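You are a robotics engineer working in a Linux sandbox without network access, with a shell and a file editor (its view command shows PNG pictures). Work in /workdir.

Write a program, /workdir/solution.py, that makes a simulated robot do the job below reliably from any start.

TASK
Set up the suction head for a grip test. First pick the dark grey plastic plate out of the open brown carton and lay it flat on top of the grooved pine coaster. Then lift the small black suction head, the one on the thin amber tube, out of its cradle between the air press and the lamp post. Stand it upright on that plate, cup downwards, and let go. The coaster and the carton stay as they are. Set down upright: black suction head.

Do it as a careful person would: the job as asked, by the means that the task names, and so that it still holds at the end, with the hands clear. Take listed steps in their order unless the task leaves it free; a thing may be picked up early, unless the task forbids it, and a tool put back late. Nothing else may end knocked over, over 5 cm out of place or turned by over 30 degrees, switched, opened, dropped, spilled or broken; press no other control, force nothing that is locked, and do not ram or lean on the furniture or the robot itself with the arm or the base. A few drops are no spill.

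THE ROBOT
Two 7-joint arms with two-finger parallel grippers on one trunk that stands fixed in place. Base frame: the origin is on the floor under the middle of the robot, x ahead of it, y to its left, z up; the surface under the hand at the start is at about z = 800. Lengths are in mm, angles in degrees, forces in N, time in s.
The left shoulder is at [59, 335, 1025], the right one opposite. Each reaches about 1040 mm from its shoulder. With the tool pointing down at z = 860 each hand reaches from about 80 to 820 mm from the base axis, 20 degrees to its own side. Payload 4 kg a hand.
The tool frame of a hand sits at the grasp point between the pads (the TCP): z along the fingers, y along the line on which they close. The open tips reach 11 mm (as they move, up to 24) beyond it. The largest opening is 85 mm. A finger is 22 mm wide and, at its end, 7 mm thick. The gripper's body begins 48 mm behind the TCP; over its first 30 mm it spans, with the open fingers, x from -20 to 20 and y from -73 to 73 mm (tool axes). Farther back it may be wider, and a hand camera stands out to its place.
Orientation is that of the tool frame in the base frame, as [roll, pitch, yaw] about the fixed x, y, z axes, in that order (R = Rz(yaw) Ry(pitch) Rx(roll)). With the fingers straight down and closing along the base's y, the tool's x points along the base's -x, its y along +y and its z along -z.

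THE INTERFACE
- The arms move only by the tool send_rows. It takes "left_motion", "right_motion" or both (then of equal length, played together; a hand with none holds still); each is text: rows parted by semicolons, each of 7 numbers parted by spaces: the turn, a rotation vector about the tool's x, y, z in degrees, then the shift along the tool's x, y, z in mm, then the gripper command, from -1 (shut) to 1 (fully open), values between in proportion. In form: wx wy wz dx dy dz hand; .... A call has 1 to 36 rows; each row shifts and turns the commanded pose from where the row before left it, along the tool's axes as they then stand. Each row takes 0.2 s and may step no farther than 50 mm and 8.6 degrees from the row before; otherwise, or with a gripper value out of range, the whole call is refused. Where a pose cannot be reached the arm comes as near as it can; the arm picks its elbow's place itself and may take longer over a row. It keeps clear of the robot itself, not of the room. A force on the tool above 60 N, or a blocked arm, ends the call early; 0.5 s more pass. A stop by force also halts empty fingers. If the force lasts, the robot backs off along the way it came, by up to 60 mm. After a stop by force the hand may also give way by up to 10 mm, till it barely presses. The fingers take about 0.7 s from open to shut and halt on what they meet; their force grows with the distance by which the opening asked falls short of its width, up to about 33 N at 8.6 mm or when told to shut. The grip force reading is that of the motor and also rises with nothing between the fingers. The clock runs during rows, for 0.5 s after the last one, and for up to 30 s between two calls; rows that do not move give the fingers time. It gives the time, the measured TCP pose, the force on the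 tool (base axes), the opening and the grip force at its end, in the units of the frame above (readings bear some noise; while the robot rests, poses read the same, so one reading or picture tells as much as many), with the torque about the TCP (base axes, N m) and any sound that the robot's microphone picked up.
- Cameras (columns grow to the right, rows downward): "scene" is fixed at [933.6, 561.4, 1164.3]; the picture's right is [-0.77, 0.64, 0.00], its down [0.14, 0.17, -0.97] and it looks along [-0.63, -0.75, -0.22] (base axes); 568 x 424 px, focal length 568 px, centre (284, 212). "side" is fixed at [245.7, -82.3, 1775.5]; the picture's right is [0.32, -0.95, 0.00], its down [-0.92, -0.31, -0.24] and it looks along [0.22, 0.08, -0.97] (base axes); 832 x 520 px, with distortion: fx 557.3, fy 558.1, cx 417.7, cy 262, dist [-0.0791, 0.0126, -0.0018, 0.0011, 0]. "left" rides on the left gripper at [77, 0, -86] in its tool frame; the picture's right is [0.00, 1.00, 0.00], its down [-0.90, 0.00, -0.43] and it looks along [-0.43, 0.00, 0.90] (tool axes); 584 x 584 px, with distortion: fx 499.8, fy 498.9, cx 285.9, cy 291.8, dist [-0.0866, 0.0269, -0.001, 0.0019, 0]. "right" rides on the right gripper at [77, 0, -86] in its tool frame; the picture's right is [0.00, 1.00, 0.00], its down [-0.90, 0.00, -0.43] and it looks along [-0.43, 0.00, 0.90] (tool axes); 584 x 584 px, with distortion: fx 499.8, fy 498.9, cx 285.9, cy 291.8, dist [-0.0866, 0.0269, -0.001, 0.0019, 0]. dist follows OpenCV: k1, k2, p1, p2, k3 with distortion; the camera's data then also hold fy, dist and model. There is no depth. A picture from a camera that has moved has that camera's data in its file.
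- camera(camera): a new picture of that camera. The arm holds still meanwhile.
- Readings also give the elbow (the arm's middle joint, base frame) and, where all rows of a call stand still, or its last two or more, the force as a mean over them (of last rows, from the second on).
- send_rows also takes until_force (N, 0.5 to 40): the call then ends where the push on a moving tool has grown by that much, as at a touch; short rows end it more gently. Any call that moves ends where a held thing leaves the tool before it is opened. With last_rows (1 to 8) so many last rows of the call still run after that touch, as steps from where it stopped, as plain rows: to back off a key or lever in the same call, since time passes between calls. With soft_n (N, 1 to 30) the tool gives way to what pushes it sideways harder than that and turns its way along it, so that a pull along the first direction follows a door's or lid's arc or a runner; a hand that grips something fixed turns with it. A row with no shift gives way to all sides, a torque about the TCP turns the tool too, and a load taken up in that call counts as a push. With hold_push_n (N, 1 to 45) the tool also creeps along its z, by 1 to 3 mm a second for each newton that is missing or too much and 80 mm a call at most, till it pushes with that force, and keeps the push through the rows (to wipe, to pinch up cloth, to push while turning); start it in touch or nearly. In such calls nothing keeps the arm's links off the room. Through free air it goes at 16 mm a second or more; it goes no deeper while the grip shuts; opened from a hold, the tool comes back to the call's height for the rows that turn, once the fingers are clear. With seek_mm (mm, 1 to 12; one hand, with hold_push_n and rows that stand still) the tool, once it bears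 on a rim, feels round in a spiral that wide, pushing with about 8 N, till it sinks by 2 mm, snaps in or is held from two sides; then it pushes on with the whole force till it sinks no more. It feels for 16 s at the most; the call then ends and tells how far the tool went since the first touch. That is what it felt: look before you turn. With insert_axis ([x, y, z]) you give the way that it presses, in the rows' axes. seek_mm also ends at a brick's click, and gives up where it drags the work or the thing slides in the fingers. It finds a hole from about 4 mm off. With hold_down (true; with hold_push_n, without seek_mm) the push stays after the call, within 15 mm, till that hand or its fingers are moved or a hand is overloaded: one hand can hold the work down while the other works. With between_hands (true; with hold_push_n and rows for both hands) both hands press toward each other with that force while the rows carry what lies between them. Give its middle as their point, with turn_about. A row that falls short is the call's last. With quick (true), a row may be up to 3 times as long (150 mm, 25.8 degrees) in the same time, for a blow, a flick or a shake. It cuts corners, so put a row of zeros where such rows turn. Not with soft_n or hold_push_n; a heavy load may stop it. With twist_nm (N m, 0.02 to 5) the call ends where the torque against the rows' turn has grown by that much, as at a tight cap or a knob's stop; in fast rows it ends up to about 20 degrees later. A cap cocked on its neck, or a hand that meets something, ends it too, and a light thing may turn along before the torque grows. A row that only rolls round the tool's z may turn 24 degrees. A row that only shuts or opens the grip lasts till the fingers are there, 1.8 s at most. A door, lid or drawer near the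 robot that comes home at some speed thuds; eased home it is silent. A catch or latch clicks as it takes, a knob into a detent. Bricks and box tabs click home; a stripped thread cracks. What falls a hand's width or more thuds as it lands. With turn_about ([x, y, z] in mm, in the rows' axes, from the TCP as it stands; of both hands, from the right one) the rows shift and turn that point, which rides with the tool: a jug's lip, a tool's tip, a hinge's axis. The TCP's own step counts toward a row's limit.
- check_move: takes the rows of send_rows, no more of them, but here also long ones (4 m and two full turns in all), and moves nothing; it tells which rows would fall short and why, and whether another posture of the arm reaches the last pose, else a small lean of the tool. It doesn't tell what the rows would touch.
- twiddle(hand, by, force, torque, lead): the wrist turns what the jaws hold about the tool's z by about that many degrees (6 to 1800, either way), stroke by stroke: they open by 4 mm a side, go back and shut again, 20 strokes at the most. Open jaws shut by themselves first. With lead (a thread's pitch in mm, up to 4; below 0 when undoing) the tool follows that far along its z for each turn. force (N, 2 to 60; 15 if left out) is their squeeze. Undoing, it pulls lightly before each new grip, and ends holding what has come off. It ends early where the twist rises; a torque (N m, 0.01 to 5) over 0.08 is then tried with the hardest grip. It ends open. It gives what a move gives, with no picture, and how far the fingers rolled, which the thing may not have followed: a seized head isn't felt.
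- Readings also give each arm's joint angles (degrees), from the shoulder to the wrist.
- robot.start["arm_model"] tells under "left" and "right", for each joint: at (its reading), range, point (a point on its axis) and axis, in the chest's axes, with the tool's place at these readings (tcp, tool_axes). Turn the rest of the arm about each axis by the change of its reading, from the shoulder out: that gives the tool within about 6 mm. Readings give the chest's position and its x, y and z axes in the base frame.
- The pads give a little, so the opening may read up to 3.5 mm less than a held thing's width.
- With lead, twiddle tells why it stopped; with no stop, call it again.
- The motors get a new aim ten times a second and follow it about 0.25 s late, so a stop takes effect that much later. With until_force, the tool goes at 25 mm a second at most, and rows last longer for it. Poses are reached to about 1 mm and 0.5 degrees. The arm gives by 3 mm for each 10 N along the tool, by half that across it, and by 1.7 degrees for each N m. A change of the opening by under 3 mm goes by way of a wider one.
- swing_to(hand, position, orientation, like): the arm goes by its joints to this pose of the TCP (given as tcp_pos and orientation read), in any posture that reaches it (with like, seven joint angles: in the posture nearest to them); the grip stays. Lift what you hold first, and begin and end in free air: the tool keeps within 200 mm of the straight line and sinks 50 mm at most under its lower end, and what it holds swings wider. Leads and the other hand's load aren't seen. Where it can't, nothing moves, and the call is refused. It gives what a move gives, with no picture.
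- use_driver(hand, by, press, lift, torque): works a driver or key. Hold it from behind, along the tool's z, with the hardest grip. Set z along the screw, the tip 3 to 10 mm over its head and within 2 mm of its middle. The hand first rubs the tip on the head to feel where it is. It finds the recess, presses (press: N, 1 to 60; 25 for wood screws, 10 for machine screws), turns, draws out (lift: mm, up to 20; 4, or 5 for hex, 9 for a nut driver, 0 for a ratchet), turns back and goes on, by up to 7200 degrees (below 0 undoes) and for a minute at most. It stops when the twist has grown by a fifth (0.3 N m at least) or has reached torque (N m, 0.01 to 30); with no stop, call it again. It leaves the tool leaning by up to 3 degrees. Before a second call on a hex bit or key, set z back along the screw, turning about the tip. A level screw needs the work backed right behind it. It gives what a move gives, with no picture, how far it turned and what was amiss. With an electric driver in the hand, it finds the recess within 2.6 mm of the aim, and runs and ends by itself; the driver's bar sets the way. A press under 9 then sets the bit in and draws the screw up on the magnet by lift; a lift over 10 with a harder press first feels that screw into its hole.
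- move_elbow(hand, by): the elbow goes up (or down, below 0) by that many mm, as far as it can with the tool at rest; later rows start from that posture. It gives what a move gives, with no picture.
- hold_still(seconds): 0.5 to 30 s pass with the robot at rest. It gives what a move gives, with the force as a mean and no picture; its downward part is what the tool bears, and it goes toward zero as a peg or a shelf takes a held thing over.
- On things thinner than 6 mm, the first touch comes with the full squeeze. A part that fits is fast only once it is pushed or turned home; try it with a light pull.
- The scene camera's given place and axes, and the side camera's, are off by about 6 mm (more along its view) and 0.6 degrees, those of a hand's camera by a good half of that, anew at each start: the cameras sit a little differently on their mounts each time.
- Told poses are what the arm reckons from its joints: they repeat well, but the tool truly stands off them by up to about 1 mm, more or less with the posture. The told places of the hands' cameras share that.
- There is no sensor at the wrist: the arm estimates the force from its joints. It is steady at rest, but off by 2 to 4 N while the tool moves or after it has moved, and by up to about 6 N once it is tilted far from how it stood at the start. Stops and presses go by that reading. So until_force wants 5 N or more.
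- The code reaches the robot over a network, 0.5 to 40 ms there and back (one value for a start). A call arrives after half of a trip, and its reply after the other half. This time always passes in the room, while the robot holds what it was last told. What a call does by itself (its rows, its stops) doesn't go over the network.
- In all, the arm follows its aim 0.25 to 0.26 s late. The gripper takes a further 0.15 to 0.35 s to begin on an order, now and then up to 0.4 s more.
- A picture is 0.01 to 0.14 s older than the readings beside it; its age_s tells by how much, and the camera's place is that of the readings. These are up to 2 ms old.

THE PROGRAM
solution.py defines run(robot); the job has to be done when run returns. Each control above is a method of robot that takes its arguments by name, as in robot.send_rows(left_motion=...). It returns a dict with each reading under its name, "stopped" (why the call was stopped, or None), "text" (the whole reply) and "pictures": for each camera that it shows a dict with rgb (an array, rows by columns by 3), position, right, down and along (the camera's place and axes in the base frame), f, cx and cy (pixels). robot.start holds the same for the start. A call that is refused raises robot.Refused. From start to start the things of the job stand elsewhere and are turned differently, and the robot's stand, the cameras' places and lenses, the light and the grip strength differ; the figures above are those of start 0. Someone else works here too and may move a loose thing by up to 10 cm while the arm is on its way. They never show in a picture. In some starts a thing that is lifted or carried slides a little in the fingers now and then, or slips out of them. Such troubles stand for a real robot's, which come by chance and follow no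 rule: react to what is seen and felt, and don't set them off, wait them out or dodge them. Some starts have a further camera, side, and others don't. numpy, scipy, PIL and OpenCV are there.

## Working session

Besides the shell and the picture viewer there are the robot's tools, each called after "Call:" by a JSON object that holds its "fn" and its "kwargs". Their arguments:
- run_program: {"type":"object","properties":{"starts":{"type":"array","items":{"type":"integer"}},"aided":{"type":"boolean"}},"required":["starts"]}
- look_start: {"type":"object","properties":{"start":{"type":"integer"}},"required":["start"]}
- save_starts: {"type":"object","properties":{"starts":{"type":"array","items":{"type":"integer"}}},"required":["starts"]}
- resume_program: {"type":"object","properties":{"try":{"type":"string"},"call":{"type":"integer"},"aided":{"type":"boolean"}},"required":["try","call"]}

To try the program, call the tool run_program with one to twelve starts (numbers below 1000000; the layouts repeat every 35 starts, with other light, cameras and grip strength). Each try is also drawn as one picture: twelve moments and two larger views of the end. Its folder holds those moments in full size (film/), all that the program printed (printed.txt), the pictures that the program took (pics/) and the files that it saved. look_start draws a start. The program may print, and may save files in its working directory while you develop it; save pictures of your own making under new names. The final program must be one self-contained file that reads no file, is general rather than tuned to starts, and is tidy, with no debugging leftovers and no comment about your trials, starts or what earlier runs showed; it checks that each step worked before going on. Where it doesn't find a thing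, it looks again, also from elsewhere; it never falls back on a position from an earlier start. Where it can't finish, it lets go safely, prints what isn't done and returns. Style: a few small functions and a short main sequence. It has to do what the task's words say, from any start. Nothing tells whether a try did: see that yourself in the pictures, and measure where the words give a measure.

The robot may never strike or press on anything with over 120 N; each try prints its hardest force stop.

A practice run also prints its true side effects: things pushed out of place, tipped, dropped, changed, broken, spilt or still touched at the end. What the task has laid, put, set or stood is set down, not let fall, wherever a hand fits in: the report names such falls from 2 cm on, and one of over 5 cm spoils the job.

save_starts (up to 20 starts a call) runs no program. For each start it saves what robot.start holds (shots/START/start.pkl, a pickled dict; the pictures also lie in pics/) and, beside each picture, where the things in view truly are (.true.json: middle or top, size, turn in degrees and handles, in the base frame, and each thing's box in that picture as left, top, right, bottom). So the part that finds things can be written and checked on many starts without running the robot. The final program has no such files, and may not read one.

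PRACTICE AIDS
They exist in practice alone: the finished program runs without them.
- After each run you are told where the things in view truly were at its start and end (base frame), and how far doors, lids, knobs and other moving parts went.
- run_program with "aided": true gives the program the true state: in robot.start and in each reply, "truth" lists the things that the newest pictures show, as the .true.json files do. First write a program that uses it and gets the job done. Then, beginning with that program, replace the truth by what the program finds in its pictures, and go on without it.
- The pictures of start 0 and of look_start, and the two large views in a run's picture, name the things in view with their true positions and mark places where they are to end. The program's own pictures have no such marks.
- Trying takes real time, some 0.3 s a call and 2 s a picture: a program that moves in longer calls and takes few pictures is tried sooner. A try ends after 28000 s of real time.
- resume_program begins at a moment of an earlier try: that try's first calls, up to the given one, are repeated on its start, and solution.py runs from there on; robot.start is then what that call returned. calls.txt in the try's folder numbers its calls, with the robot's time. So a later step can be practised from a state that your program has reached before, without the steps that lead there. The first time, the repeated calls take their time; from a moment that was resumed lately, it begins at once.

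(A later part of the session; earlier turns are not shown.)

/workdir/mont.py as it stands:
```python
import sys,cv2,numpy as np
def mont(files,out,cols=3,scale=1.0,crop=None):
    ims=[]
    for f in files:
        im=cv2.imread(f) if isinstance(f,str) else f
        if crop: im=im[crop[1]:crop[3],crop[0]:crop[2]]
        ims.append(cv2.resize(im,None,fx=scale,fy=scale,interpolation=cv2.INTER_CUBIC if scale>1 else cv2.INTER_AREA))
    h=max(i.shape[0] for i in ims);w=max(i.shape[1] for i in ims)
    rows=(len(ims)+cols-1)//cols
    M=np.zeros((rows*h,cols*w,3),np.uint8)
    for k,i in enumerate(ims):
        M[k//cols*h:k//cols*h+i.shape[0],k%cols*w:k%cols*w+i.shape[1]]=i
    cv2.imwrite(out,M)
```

View /workdir/v/a.png

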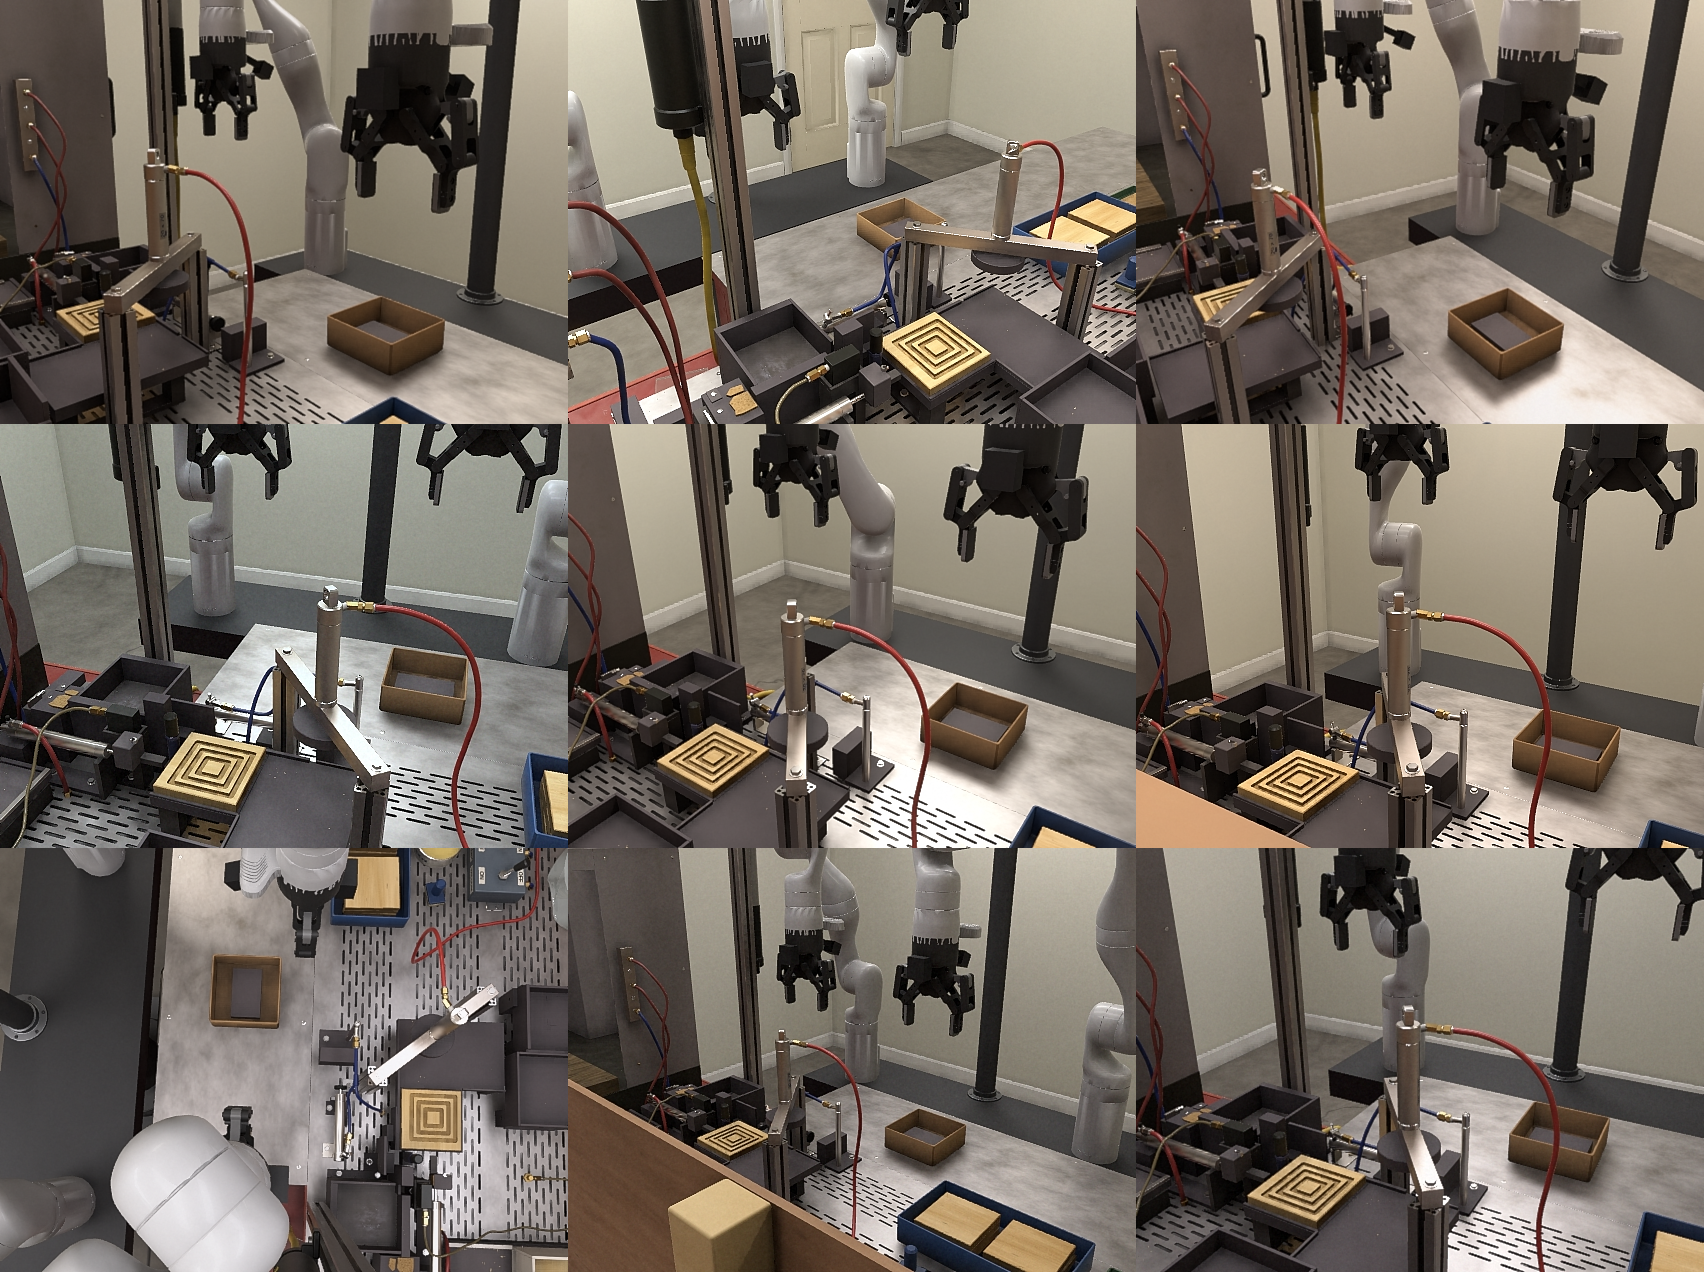

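View /workdir/v/b.png

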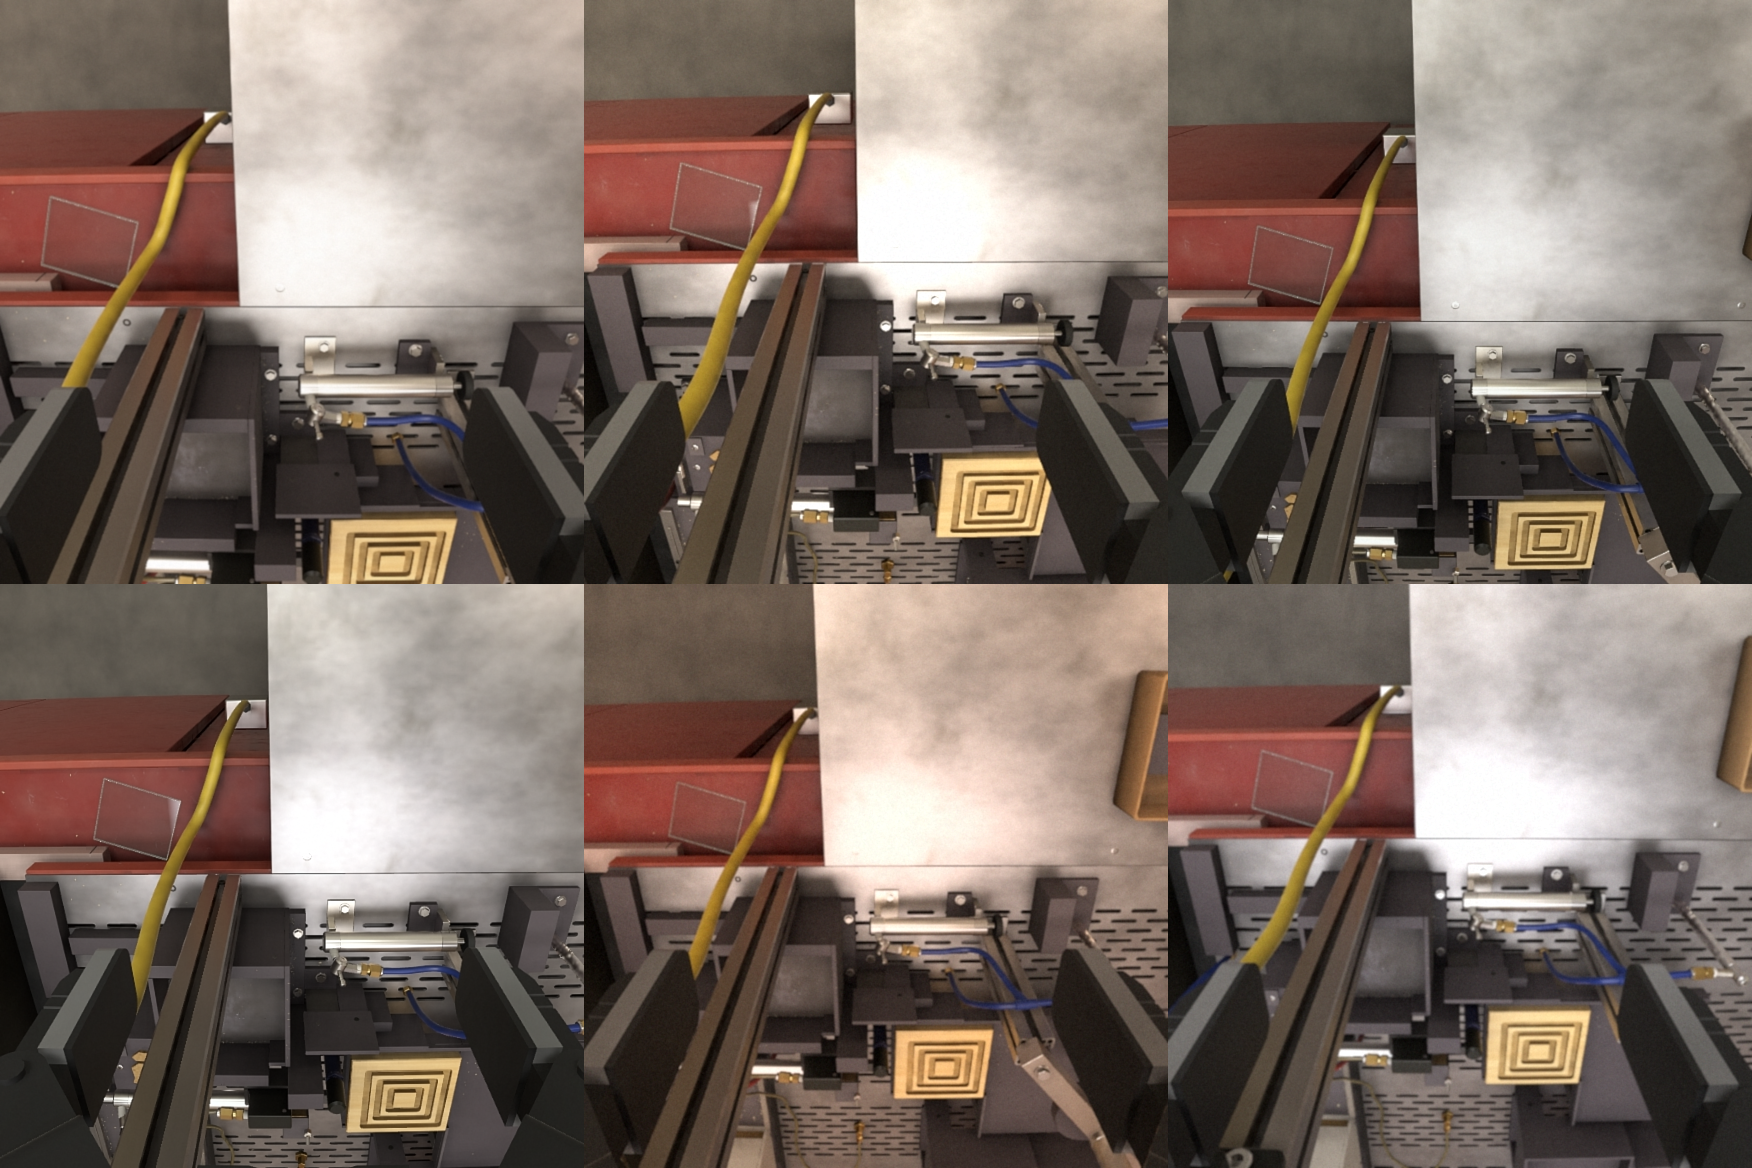

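View /workdir/v/c.png

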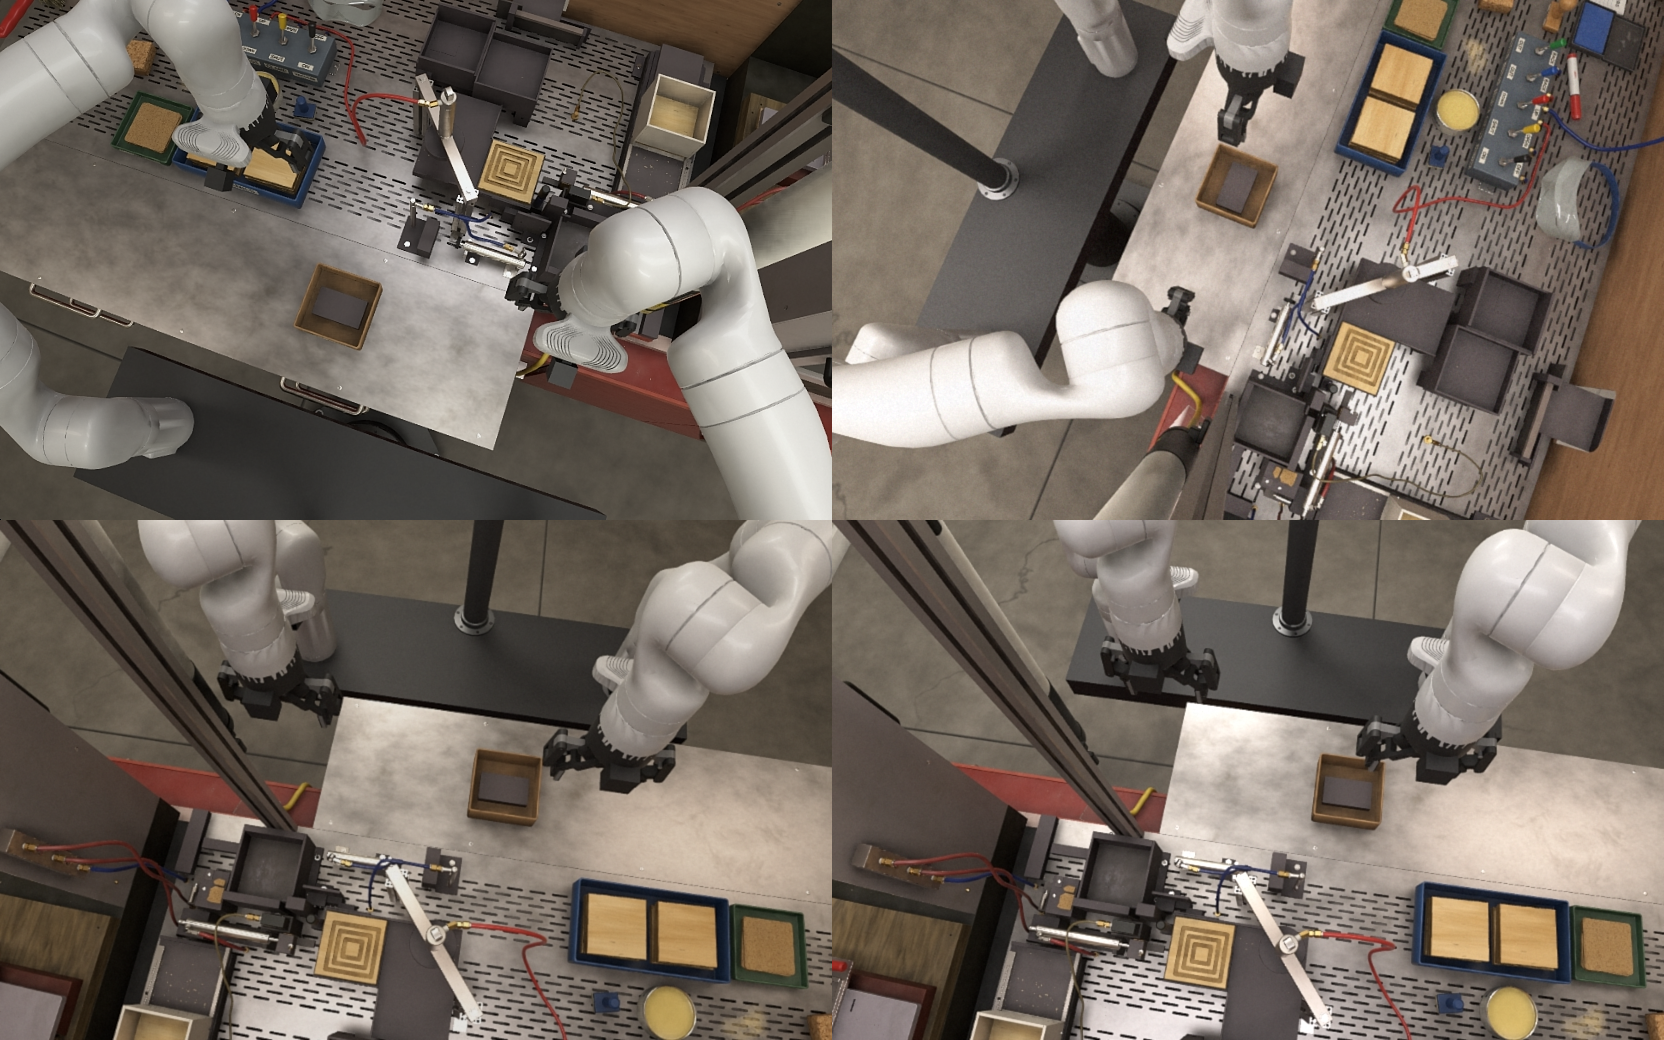

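```bash
cd /workdir; python3 -c "
from mont import *
import json
ims=[]
for s in range(35):
  for c in ['scene','side','right']:
    T=[t for t in json.load(open(f'shots/{s}/pics/000_{c}.true.json'))['things'] if t['name']=='black suction head' and 'box' in t]
    if T:
        b=T[0]['box']; a=(b[2]-b[0])*(b[3]-b[1])
        im=cv2.imread(f'shots/{s}/pics/000_{c}.png')
        im=cv2.copyMakeBorder(im,100,100,100,100,cv2.BORDER_CONSTANT)
        cx=(b[0]+b[2])//2+100;cy=(b[1]+b[3])//2+100
        cr=(255*(im[cy-55:cy+55,cx-70:cx+70]/255.)**0.6).astype('uint8')
        ims.append((a,c,s,cr))
ims=[i for i in ims if i[1]=='scene']
ims.sort(key=lambda i:-i[0])
print([(i[0],i[1],i[2]) for i in ims])
mont([i[3] for i in ims[:9]],'v/a.png',3,4)
"
```

```text
[(2655, 'scene', 28), (2365, 'scene', 1), (2048, 'scene', 33), (1740, 'scene', 24), (1590, 'scene', 3), (1590, 'scene', 11), (1450, 'scene', 25), (1360, 'scene', 34), (1305, 'scene', 8), (1290, 'scene', 5), (1260, 'scene', 20), (1247, 'scene', 13), (1209, 'scene', 4), (1189, 'scene', 17), (1189, 'scene', 31), (1054, 'scene', 22), (729, 'scene', 12), (688, 'scene', 6), (675, 'scene', 19), (675, 'scene', 23), (667, 'scene', 32), (644, 'scene', 9), (624, 'scene', 0), (580, 'scene', 2), (552, 'scene', 14), (546, 'scene', 30), (504, 'scene', 15), (475, 'scene', 7), (459, 'scene', 21), (442, 'scene', 27), (420, 'scene', 10), (368, 'scene', 16), (280, 'scene', 18), (273, 'scene', 29), (209, 'scene', 26)]
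```

View /workdir/v/a.png

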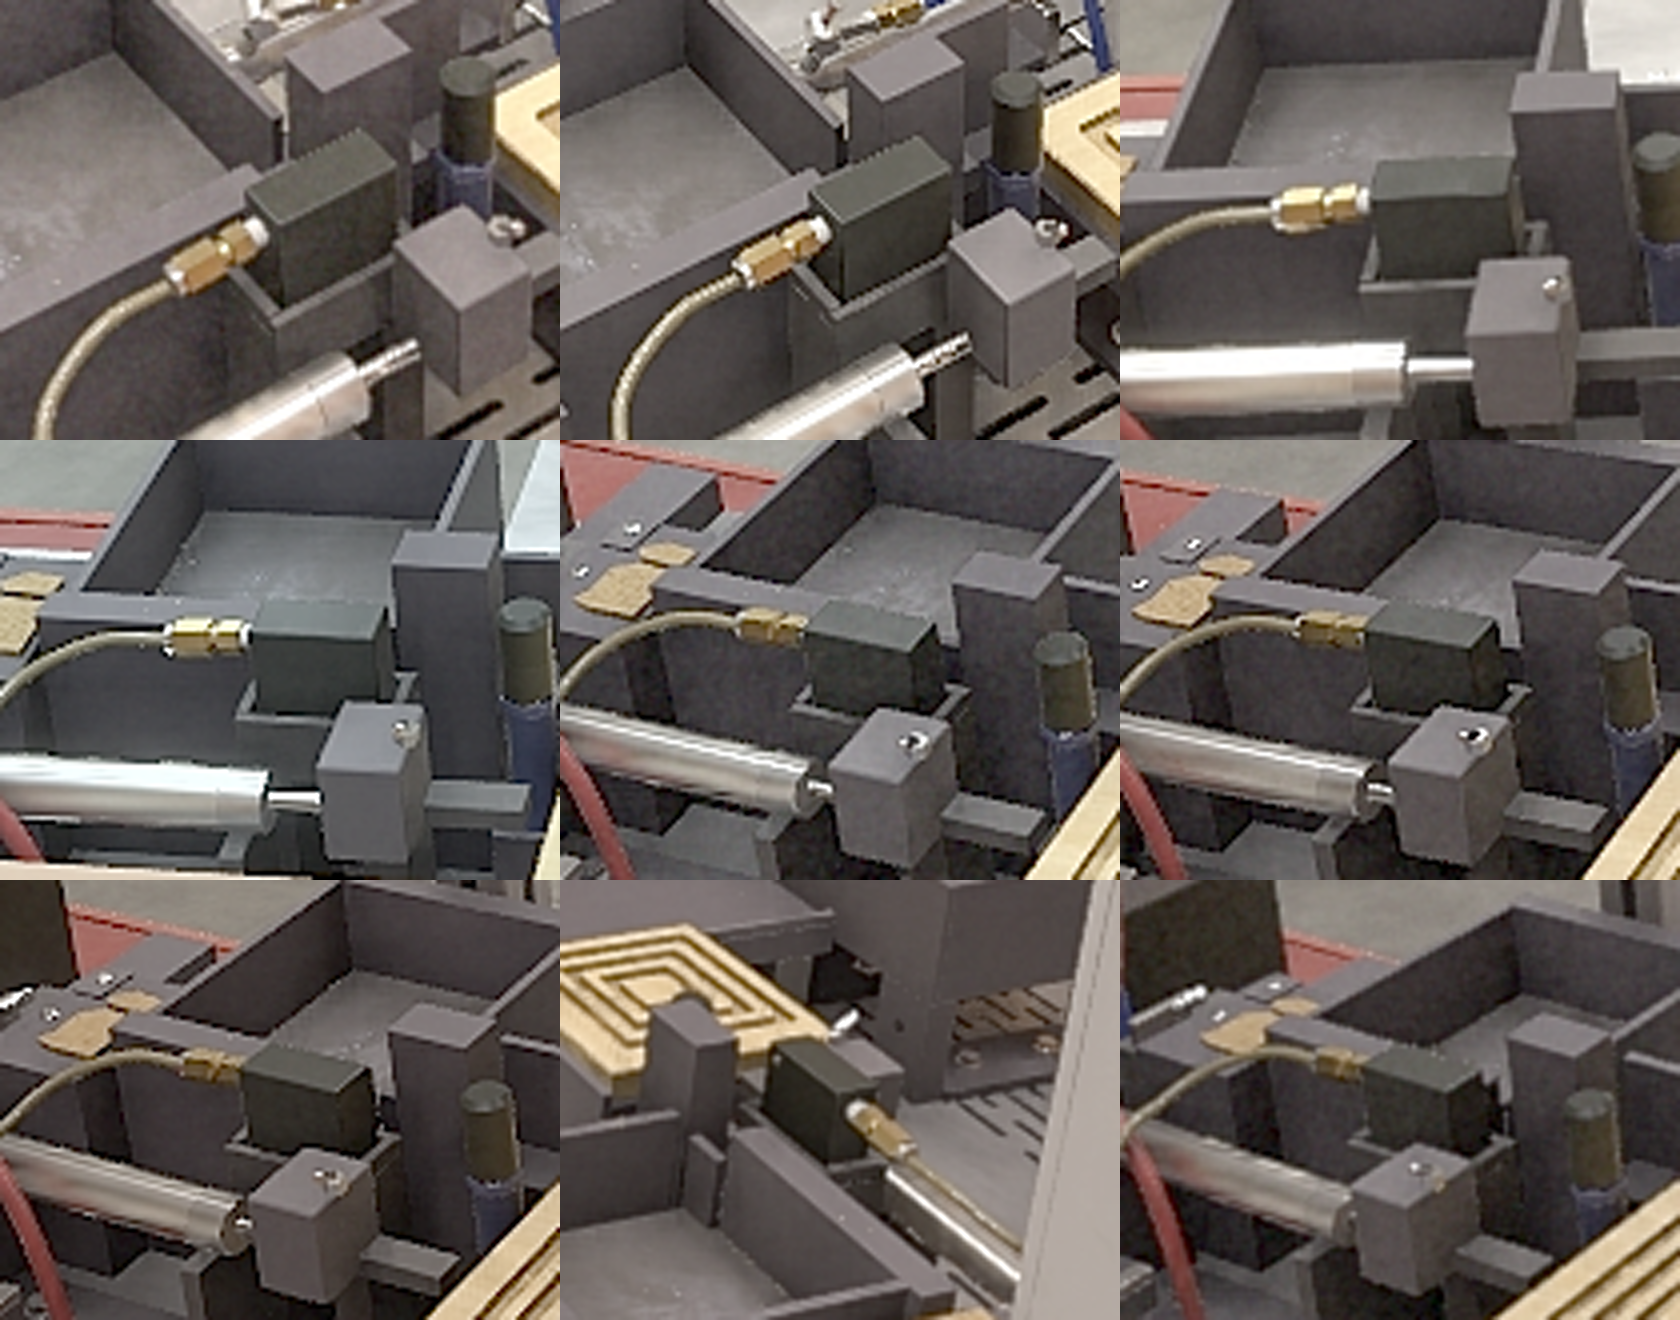

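```bash
cd /workdir; python3 -c "
from mont import *
ims=[]
for s in range(9,35):
    im=cv2.imread(f'shots/{s}/pics/000_scene.png'); cv2.putText(im,str(s),(5,30),0,1,(0,255,0),2); ims.append(im)
mont(ims,'v/a.png',5,0.62)
"; grep -l "work lamp" shots/*/pics/*.true.json | head; python3 - <<'E'
import json,glob
for f in sorted(glob.glob('/workdir/shots/*/pics/*.true.json')):
    for t in json.load(open(f))['things']:
        if t['name'] in('work lamp button','long grey plastic bar','clear acrylic offcut','cork scrap') and f.split('/')[3] in ('1','7','28','34','26'): print(f,t)
E
```

```text
shots/11/pics/000_left.true.json
shots/11/pics/000_right.true.json
shots/11/pics/000_scene.true.json
shots/11/pics/000_side.true.json
shots/24/pics/000_left.true.json
shots/24/pics/000_right.true.json
shots/24/pics/000_scene.true.json
shots/24/pics/000_side.true.json
shots/32/pics/000_left.true.json
shots/32/pics/000_right.true.json
/workdir/shots/1/pics/000_left.true.json {'name': 'cork scrap', 'centre': [657.0, -288.0, 879.0], 'size': [19.0, 11.0, 3.0], 'yaw': -90.0, 'tilt': 0, 'foot_top_z': [878.0, 881.0]}
/workdir/shots/1/pics/000_left.true.json {'name': 'cork scrap', 'centre': [677.0, -289.0, 879.0], 'size': [23.0, 25.0, 3.0], 'yaw': -90.0, 'tilt': 0, 'foot_top_z': [878.0, 881.0]}
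/workdir/shots/1/pics/000_left.true.json {'name': 'clear acrylic offcut', 'centre': [494.0, -304.0, 755.0], 'size': [70.0, 60.0, 3.0], 'yaw': -108.0, 'tilt': 0, 'foot_top_z': [754.0, 757.0]}
/workdir/shots/1/pics/000_left.true.json {'name': 'long grey plastic bar', 'centre': [591.0, -381.0, 809.0], 'size': [29.0, 114.0, 18.0], 'yaw': -90.0, 'tilt': 0, 'foot_top_z': [800.0, 818.0]}
/workdir/shots/1/pics/000_right.true.json {'name': 'cork scrap', 'centre': [657.0, -288.0, 879.0], 'size': [19.0, 11.0, 3.0], 'yaw': -90.0, 'tilt': 0, 'foot_top_z': [878.0, 881.0]}
/workdir/shots/1/pics/000_right.true.json {'name': 'cork scrap', 'centre': [677.0, -289.0, 879.0], 'size': [23.0, 25.0, 3.0], 'yaw': -90.0, 'tilt': 0, 'foot_top_z': [878.0, 881.0]}
/workdir/shots/1/pics/000_right.true.json {'name': 'clear acrylic offcut', 'centre': [494.0, -304.0, 755.0], 'size': [70.0, 60.0, 3.0], 'yaw': -108.0, 'tilt': 0, 'foot_top_z': [754.0, 757.0], 'box': [41, 195, 139, 287]}
/workdir/shots/1/pics/000_right.true.json {'name': 'long grey plastic bar', 'centre': [591.0, -381.0, 809.0], 'size': [29.0, 114.0, 18.0], 'yaw': -90.0, 'tilt': 0, 'foot_top_z': [800.0, 818.0], 'box': [-17, 314, 26, 445]}
/workdir/shots/1/pics/000_scene.true.json {'name': 'cork scrap', 'centre': [657.0, -288.0, 879.0], 'size': [19.0, 11.0, 3.0], 'yaw': -90.0, 'tilt': 0, 'foot_top_z': [878.0, 881.0], 'box': [158, 385, 176, 398]}
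/workdir/shots/1/pics/000_scene.true.json {'name': 'cork scrap', 'centre': [677.0, -289.0, 879.0], 'size': [23.0, 25.0, 3.0], 'yaw': -90.0, 'tilt': 0, 'foot_top_z': [878.0, 881.0], 'box': [161, 391, 190, 417]}
/workdir/shots/1/pics/000_scene.true.json {'name': 'clear acrylic offcut', 'centre': [494.0, -304.0, 755.0], 'size': [70.0, 60.0, 3.0], 'yaw': -108.0, 'tilt': 0, 'foot_top_z': [754.0, 757.0], 'box': [87, 368, 140, 394]}
/workdir/shots/1/pics/000_scene.true.json {'name': 'long grey plastic bar', 'centre': [591.0, -381.0, 809.0], 'size': [29.0, 114.0, 18.0], 'yaw': -90.0, 'tilt': 0, 'foot_top_z': [800.0, 818.0], 'box': [42, 395, 80, 424]}
/workdir/shots/1/pics/000_side.true.json {'name': 'cork scrap', 'centre': [657.0, -288.0, 879.0], 'size': [19.0, 11.0, 3.0], 'yaw': -90.0, 'tilt': 0, 'foot_top_z': [878.0, 881.0], 'box': [441, 466, 449, 478]}
/workdir/shots/1/pics/000_side.true.json {'name': 'cork scrap', 'centre': [677.0, -289.0, 879.0], 'size': [23.0, 25.0, 3.0], 'yaw': -90.0, 'tilt': 0, 'foot_top_z': [878.0, 881.0], 'box': [448, 468, 466, 487]}
/workdir/shots/1/pics/000_side.true.json {'name': 'clear acrylic offcut', 'centre': [494.0, -304.0, 755.0], 'size': [70.0, 60.0, 3.0], 'yaw': -108.0, 'tilt': 0, 'foot_top_z': [754.0, 757.0], 'box': [338, 405, 372, 427]}
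/workdir/shots/1/pics/000_side.true.json {'name': 'long grey plastic bar', 'centre': [591.0, -381.0, 809.0], 'size': [29.0, 114.0, 18.0], 'yaw': -90.0, 'tilt': 0, 'foot_top_z': [800.0, 818.0], 'box': [392, 490, 420, 520]}
/workdir/shots/26/pics/000_left.true.json {'name': 'cork scrap', 'centre': [607.0, -337.0, 879.0], 'size': [19.0, 11.0, 3.0], 'yaw': -90.0, 'tilt': 0, 'foot_top_z': [878.0, 881.0]}
/workdir/shots/26/pics/000_left.true.json {'name': 'cork scrap', 'centre': [627.0, -339.0, 879.0], 'size': [23.0, 25.0, 3.0], 'yaw': -90.0, 'tilt': 0, 'foot_top_z': [878.0, 881.0]}
/workdir/shots/26/pics/000_left.true.json {'name': 'clear acrylic offcut', 'centre': [444.0, -354.0, 755.0], 'size': [70.0, 60.0, 3.0], 'yaw': -108.0, 'tilt': 0, 'foot_top_z': [754.0, 757.0]}
/workdir/shots/26/pics/000_right.true.json {'name': 'cork scrap', 'centre': [607.0, -337.0, 879.0], 'size': [19.0, 11.0, 3.0], 'yaw': -90.0, 'tilt': 0, 'foot_top_z': [878.0, 881.0]}
/workdir/shots/26/pics/000_right.true.json {'name': 'cork scrap', 'centre': [627.0, -339.0, 879.0], 'size': [23.0, 25.0, 3.0], 'yaw': -90.0, 'tilt': 0, 'foot_top_z': [878.0, 881.0]}
/workdir/shots/26/pics/000_right.true.json {'name': 'clear acrylic offcut', 'centre': [444.0, -354.0, 755.0], 'size': [70.0, 60.0, 3.0], 'yaw': -108.0, 'tilt': 0, 'foot_top_z': [754.0, 757.0], 'box': [52, 144, 148, 236]}
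/workdir/shots/26/pics/000_scene.true.json {'name': 'cork scrap', 'centre': [607.0, -337.0, 879.0], 'size': [19.0, 11.0, 3.0], 'yaw': -90.0, 'tilt': 0, 'foot_top_z': [878.0, 881.0]}
/workdir/shots/26/pics/000_scene.true.json {'name': 'cork scrap', 'centre': [627.0, -339.0, 879.0], 'size': [23.0, 25.0, 3.0], 'yaw': -90.0, 'tilt': 0, 'foot_top_z': [878.0, 881.0]}
/workdir/shots/26/pics/000_scene.true.json {'name': 'clear acrylic offcut', 'centre': [444.0, -354.0, 755.0], 'size': [70.0, 60.0, 3.0], 'yaw': -108.0, 'tilt': 0, 'foot_top_z': [754.0, 757.0]}
/workdir/shots/26/pics/000_side.true.json {'name': 'cork scrap', 'centre': [607.0, -337.0, 879.0], 'size': [19.0, 11.0, 3.0], 'yaw': -90.0, 'tilt': 0, 'foot_top_z': [878.0, 881.0], 'box': [178, 325, 191, 335]}
/workdir/shots/26/pics/000_side.true.json {'name': 'cork scrap', 'centre': [627.0, -339.0, 879.0], 'size': [23.0, 25.0, 3.0], 'yaw': -90.0, 'tilt': 0, 'foot_top_z': [878.0, 881.0], 'box': [167, 333, 189, 353]}
/workdir/shots/26/pics/000_side.true.json {'name': 'clear acrylic offcut', 'centre': [444.0, -354.0, 755.0], 'size': [70.0, 60.0, 3.0], 'yaw': -108.0, 'tilt': 0, 'foot_top_z': [754.0, 757.0], 'box': [232, 217, 272, 256]}
/workdir/shots/28/pics/000_left.true.json {'name': 'cork scrap', 'centre': [607.0, -337.0, 879.0], 'size': [19.0, 11.0, 3.0], 'yaw': -90.0, 'tilt': 0, 'foot_top_z': [878.0, 881.0]}
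/workdir/shots/28/pics/000_left.true.json {'name': 'cork scrap', 'centre': [627.0, -339.0, 879.0], 'size': [23.0, 25.0, 3.0], 'yaw': -90.0, 'tilt': 0, 'foot_top_z': [878.0, 881.0]}
/workdir/shots/28/pics/000_right.true.json {'name': 'cork scrap', 'centre': [607.0, -337.0, 879.0], 'size': [19.0, 11.0, 3.0], 'yaw': -90.0, 'tilt': 0, 'foot_top_z': [878.0, 881.0]}
/workdir/shots/28/pics/000_right.true.json {'name': 'cork scrap', 'centre': [627.0, -339.0, 879.0], 'size': [23.0, 25.0, 3.0], 'yaw': -90.0, 'tilt': 0, 'foot_top_z': [878.0, 881.0]}
/workdir/shots/28/pics/000_scene.true.json {'name': 'cork scrap', 'centre': [607.0, -337.0, 879.0], 'size': [19.0, 11.0, 3.0], 'yaw': -90.0, 'tilt': 0, 'foot_top_z': [878.0, 881.0], 'box': [136, 382, 156, 397]}
/workdir/shots/28/pics/000_scene.true.json {'name': 'cork scrap', 'centre': [627.0, -339.0, 879.0], 'size': [23.0, 25.0, 3.0], 'yaw': -90.0, 'tilt': 0, 'foot_top_z': [878.0, 881.0], 'box': [139, 389, 170, 417]}
/workdir/shots/28/pics/000_side.true.json {'name': 'cork scrap', 'centre': [607.0, -337.0, 879.0], 'size': [19.0, 11.0, 3.0], 'yaw': -90.0, 'tilt': 0, 'foot_top_z': [878.0, 881.0], 'box': [243, 351, 253, 357]}
/workdir/shots/28/pics/000_side.true.json {'name': 'cork scrap', 'centre': [627.0, -339.0, 879.0], 'size': [23.0, 25.0, 3.0], 'yaw': -90.0, 'tilt': 0, 'foot_top_z': [878.0, 881.0], 'box': [238, 357, 253, 372]}
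/workdir/shots/34/pics/000_left.true.json {'name': 'cork scrap', 'centre': [607.0, -338.0, 879.0], 'size': [19.0, 11.0, 3.0], 'yaw': -90.0, 'tilt': 0, 'foot_top_z': [878.0, 881.0]}
/workdir/shots/34/pics/000_left.true.json {'name': 'cork scrap', 'centre': [627.0, -339.0, 879.0], 'size': [23.0, 25.0, 3.0], 'yaw': -90.0, 'tilt': 0, 'foot_top_z': [878.0, 881.0]}
/workdir/shots/34/pics/000_right.true.json {'name': 'cork scrap', 'centre': [607.0, -338.0, 879.0], 'size': [19.0, 11.0, 3.0], 'yaw': -90.0, 'tilt': 0, 'foot_top_z': [878.0, 881.0]}
/workdir/shots/34/pics/000_right.true.json {'name': 'cork scrap', 'centre': [627.0, -339.0, 879.0], 'size': [23.0, 25.0, 3.0], 'yaw': -90.0, 'tilt': 0, 'foot_top_z': [878.0, 881.0]}
/workdir/shots/34/pics/000_scene.true.json {'name': 'cork scrap', 'centre': [607.0, -338.0, 879.0], 'size': [19.0, 11.0, 3.0], 'yaw': -90.0, 'tilt': 0, 'foot_top_z': [878.0, 881.0], 'box': [497, 370, 513, 382]}
/workdir/shots/34/pics/000_scene.true.json {'name': 'cork scrap', 'centre': [627.0, -339.0, 879.0], 'size': [23.0, 25.0, 3.0], 'yaw': -90.0, 'tilt': 0, 'foot_top_z': [878.0, 881.0], 'box': [506, 364, 530, 381]}
/workdir/shots/34/pics/000_side.true.json {'name': 'cork scrap', 'centre': [607.0, -338.0, 879.0], 'size': [19.0, 11.0, 3.0], 'yaw': -90.0, 'tilt': 0, 'foot_top_z': [878.0, 881.0], 'box': [212, 384, 223, 390]}
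/workdir/shots/34/pics/000_side.true.json {'name': 'cork scrap', 'centre': [627.0, -339.0, 879.0], 'size': [23.0, 25.0, 3.0], 'yaw': -90.0, 'tilt': 0, 'foot_top_z': [878.0, 881.0], 'box': [208, 392, 224, 408]}
/workdir/shots/7/pics/000_left.true.json {'name': 'cork scrap', 'centre': [607.0, -338.0, 879.0], 'size': [19.0, 11.0, 3.0], 'yaw': -90.0, 'tilt': 0, 'foot_top_z': [878.0, 881.0]}
/workdir/shots/7/pics/000_left.true.json {'name': 'cork scrap', 'centre': [627.0, -339.0, 879.0], 'size': [23.0, 25.0, 3.0], 'yaw': -90.0, 'tilt': 0, 'foot_top_z': [878.0, 881.0]}
/workdir/shots/7/pics/000_left.true.json {'name': 'clear acrylic offcut', 'centre': [444.0, -354.0, 755.0], 'size': [70.0, 60.0, 3.0], 'yaw': -108.0, 'tilt': 0, 'foot_top_z': [754.0, 757.0]}
/workdir/shots/7/pics/000_left.true.json {'name': 'long grey plastic bar', 'centre': [543.0, -431.0, 809.0], 'size': [29.0, 114.0, 18.0], 'yaw': -90.0, 'tilt': 0, 'foot_top_z': [800.0, 818.0]}
/workdir/shots/7/pics/000_right.true.json {'name': 'cork scrap', 'centre': [607.0, -338.0, 879.0], 'size': [19.0, 11.0, 3.0], 'yaw': -90.0, 'tilt': 0, 'foot_top_z': [878.0, 881.0]}
/workdir/shots/7/pics/000_right.true.json {'name': 'cork scrap', 'centre': [627.0, -339.0, 879.0], 'size': [23.0, 25.0, 3.0], 'yaw': -90.0, 'tilt': 0, 'foot_top_z': [878.0, 881.0]}
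/workdir/shots/7/pics/000_right.true.json {'name': 'clear acrylic offcut', 'centre': [444.0, -354.0, 755.0], 'size': [70.0, 60.0, 3.0], 'yaw': -108.0, 'tilt': 0, 'foot_top_z': [754.0, 757.0], 'box': [10, 130, 105, 226]}
/workdir/shots/7/pics/000_right.true.json {'name': 'long grey plastic bar', 'centre': [543.0, -431.0, 809.0], 'size': [29.0, 114.0, 18.0], 'yaw': -90.0, 'tilt': 0, 'foot_top_z': [800.0, 818.0], 'box': [-17, 336, 1, 382]}
/workdir/shots/7/pics/000_scene.true.json {'name': 'cork scrap', 'centre': [607.0, -338.0, 879.0], 'size': [19.0, 11.0, 3.0], 'yaw': -90.0, 'tilt': 0, 'foot_top_z': [878.0, 881.0]}
/workdir/shots/7/pics/000_scene.true.json {'name': 'cork scrap', 'centre': [627.0, -339.0, 879.0], 'size': [23.0, 25.0, 3.0], 'yaw': -90.0, 'tilt': 0, 'foot_top_z': [878.0, 881.0], 'box': [108, 241, 120, 248]}
/workdir/shots/7/pics/000_scene.true.json {'name': 'clear acrylic offcut', 'centre': [444.0, -354.0, 755.0], 'size': [70.0, 60.0, 3.0], 'yaw': -108.0, 'tilt': 0, 'foot_top_z': [754.0, 757.0]}
/workdir/shots/7/pics/000_scene.true.json {'name': 'long grey plastic bar', 'centre': [543.0, -431.0, 809.0], 'size': [29.0, 114.0, 18.0], 'yaw': -90.0, 'tilt': 0, 'foot_top_z': [800.0, 818.0]}
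/workdir/shots/7/pics/000_side.true.json {'name': 'cork scrap', 'centre': [607.0, -338.0, 879.0], 'size': [19.0, 11.0, 3.0], 'yaw': -90.0, 'tilt': 0, 'foot_top_z': [878.0, 881.0], 'box': [374, 455, 382, 465]}
/workdir/shots/7/pics/000_side.true.json {'name': 'cork scrap', 'centre': [627.0, -339.0, 879.0], 'size': [23.0, 25.0, 3.0], 'yaw': -90.0, 'tilt': 0, 'foot_top_z': [878.0, 881.0], 'box': [379, 459, 395, 477]}
/workdir/shots/7/pics/000_side.true.json {'name': 'clear acrylic offcut', 'centre': [444.0, -354.0, 755.0], 'size': [70.0, 60.0, 3.0], 'yaw': -108.0, 'tilt': 0, 'foot_top_z': [754.0, 757.0]}
/workdir/shots/7/pics/000_side.true.json {'name': 'long grey plastic bar', 'centre': [543.0, -431.0, 809.0], 'size': [29.0, 114.0, 18.0], 'yaw': -90.0, 'tilt': 0, 'foot_top_z': [800.0, 818.0], 'box': [297, 445, 352, 496]}
```

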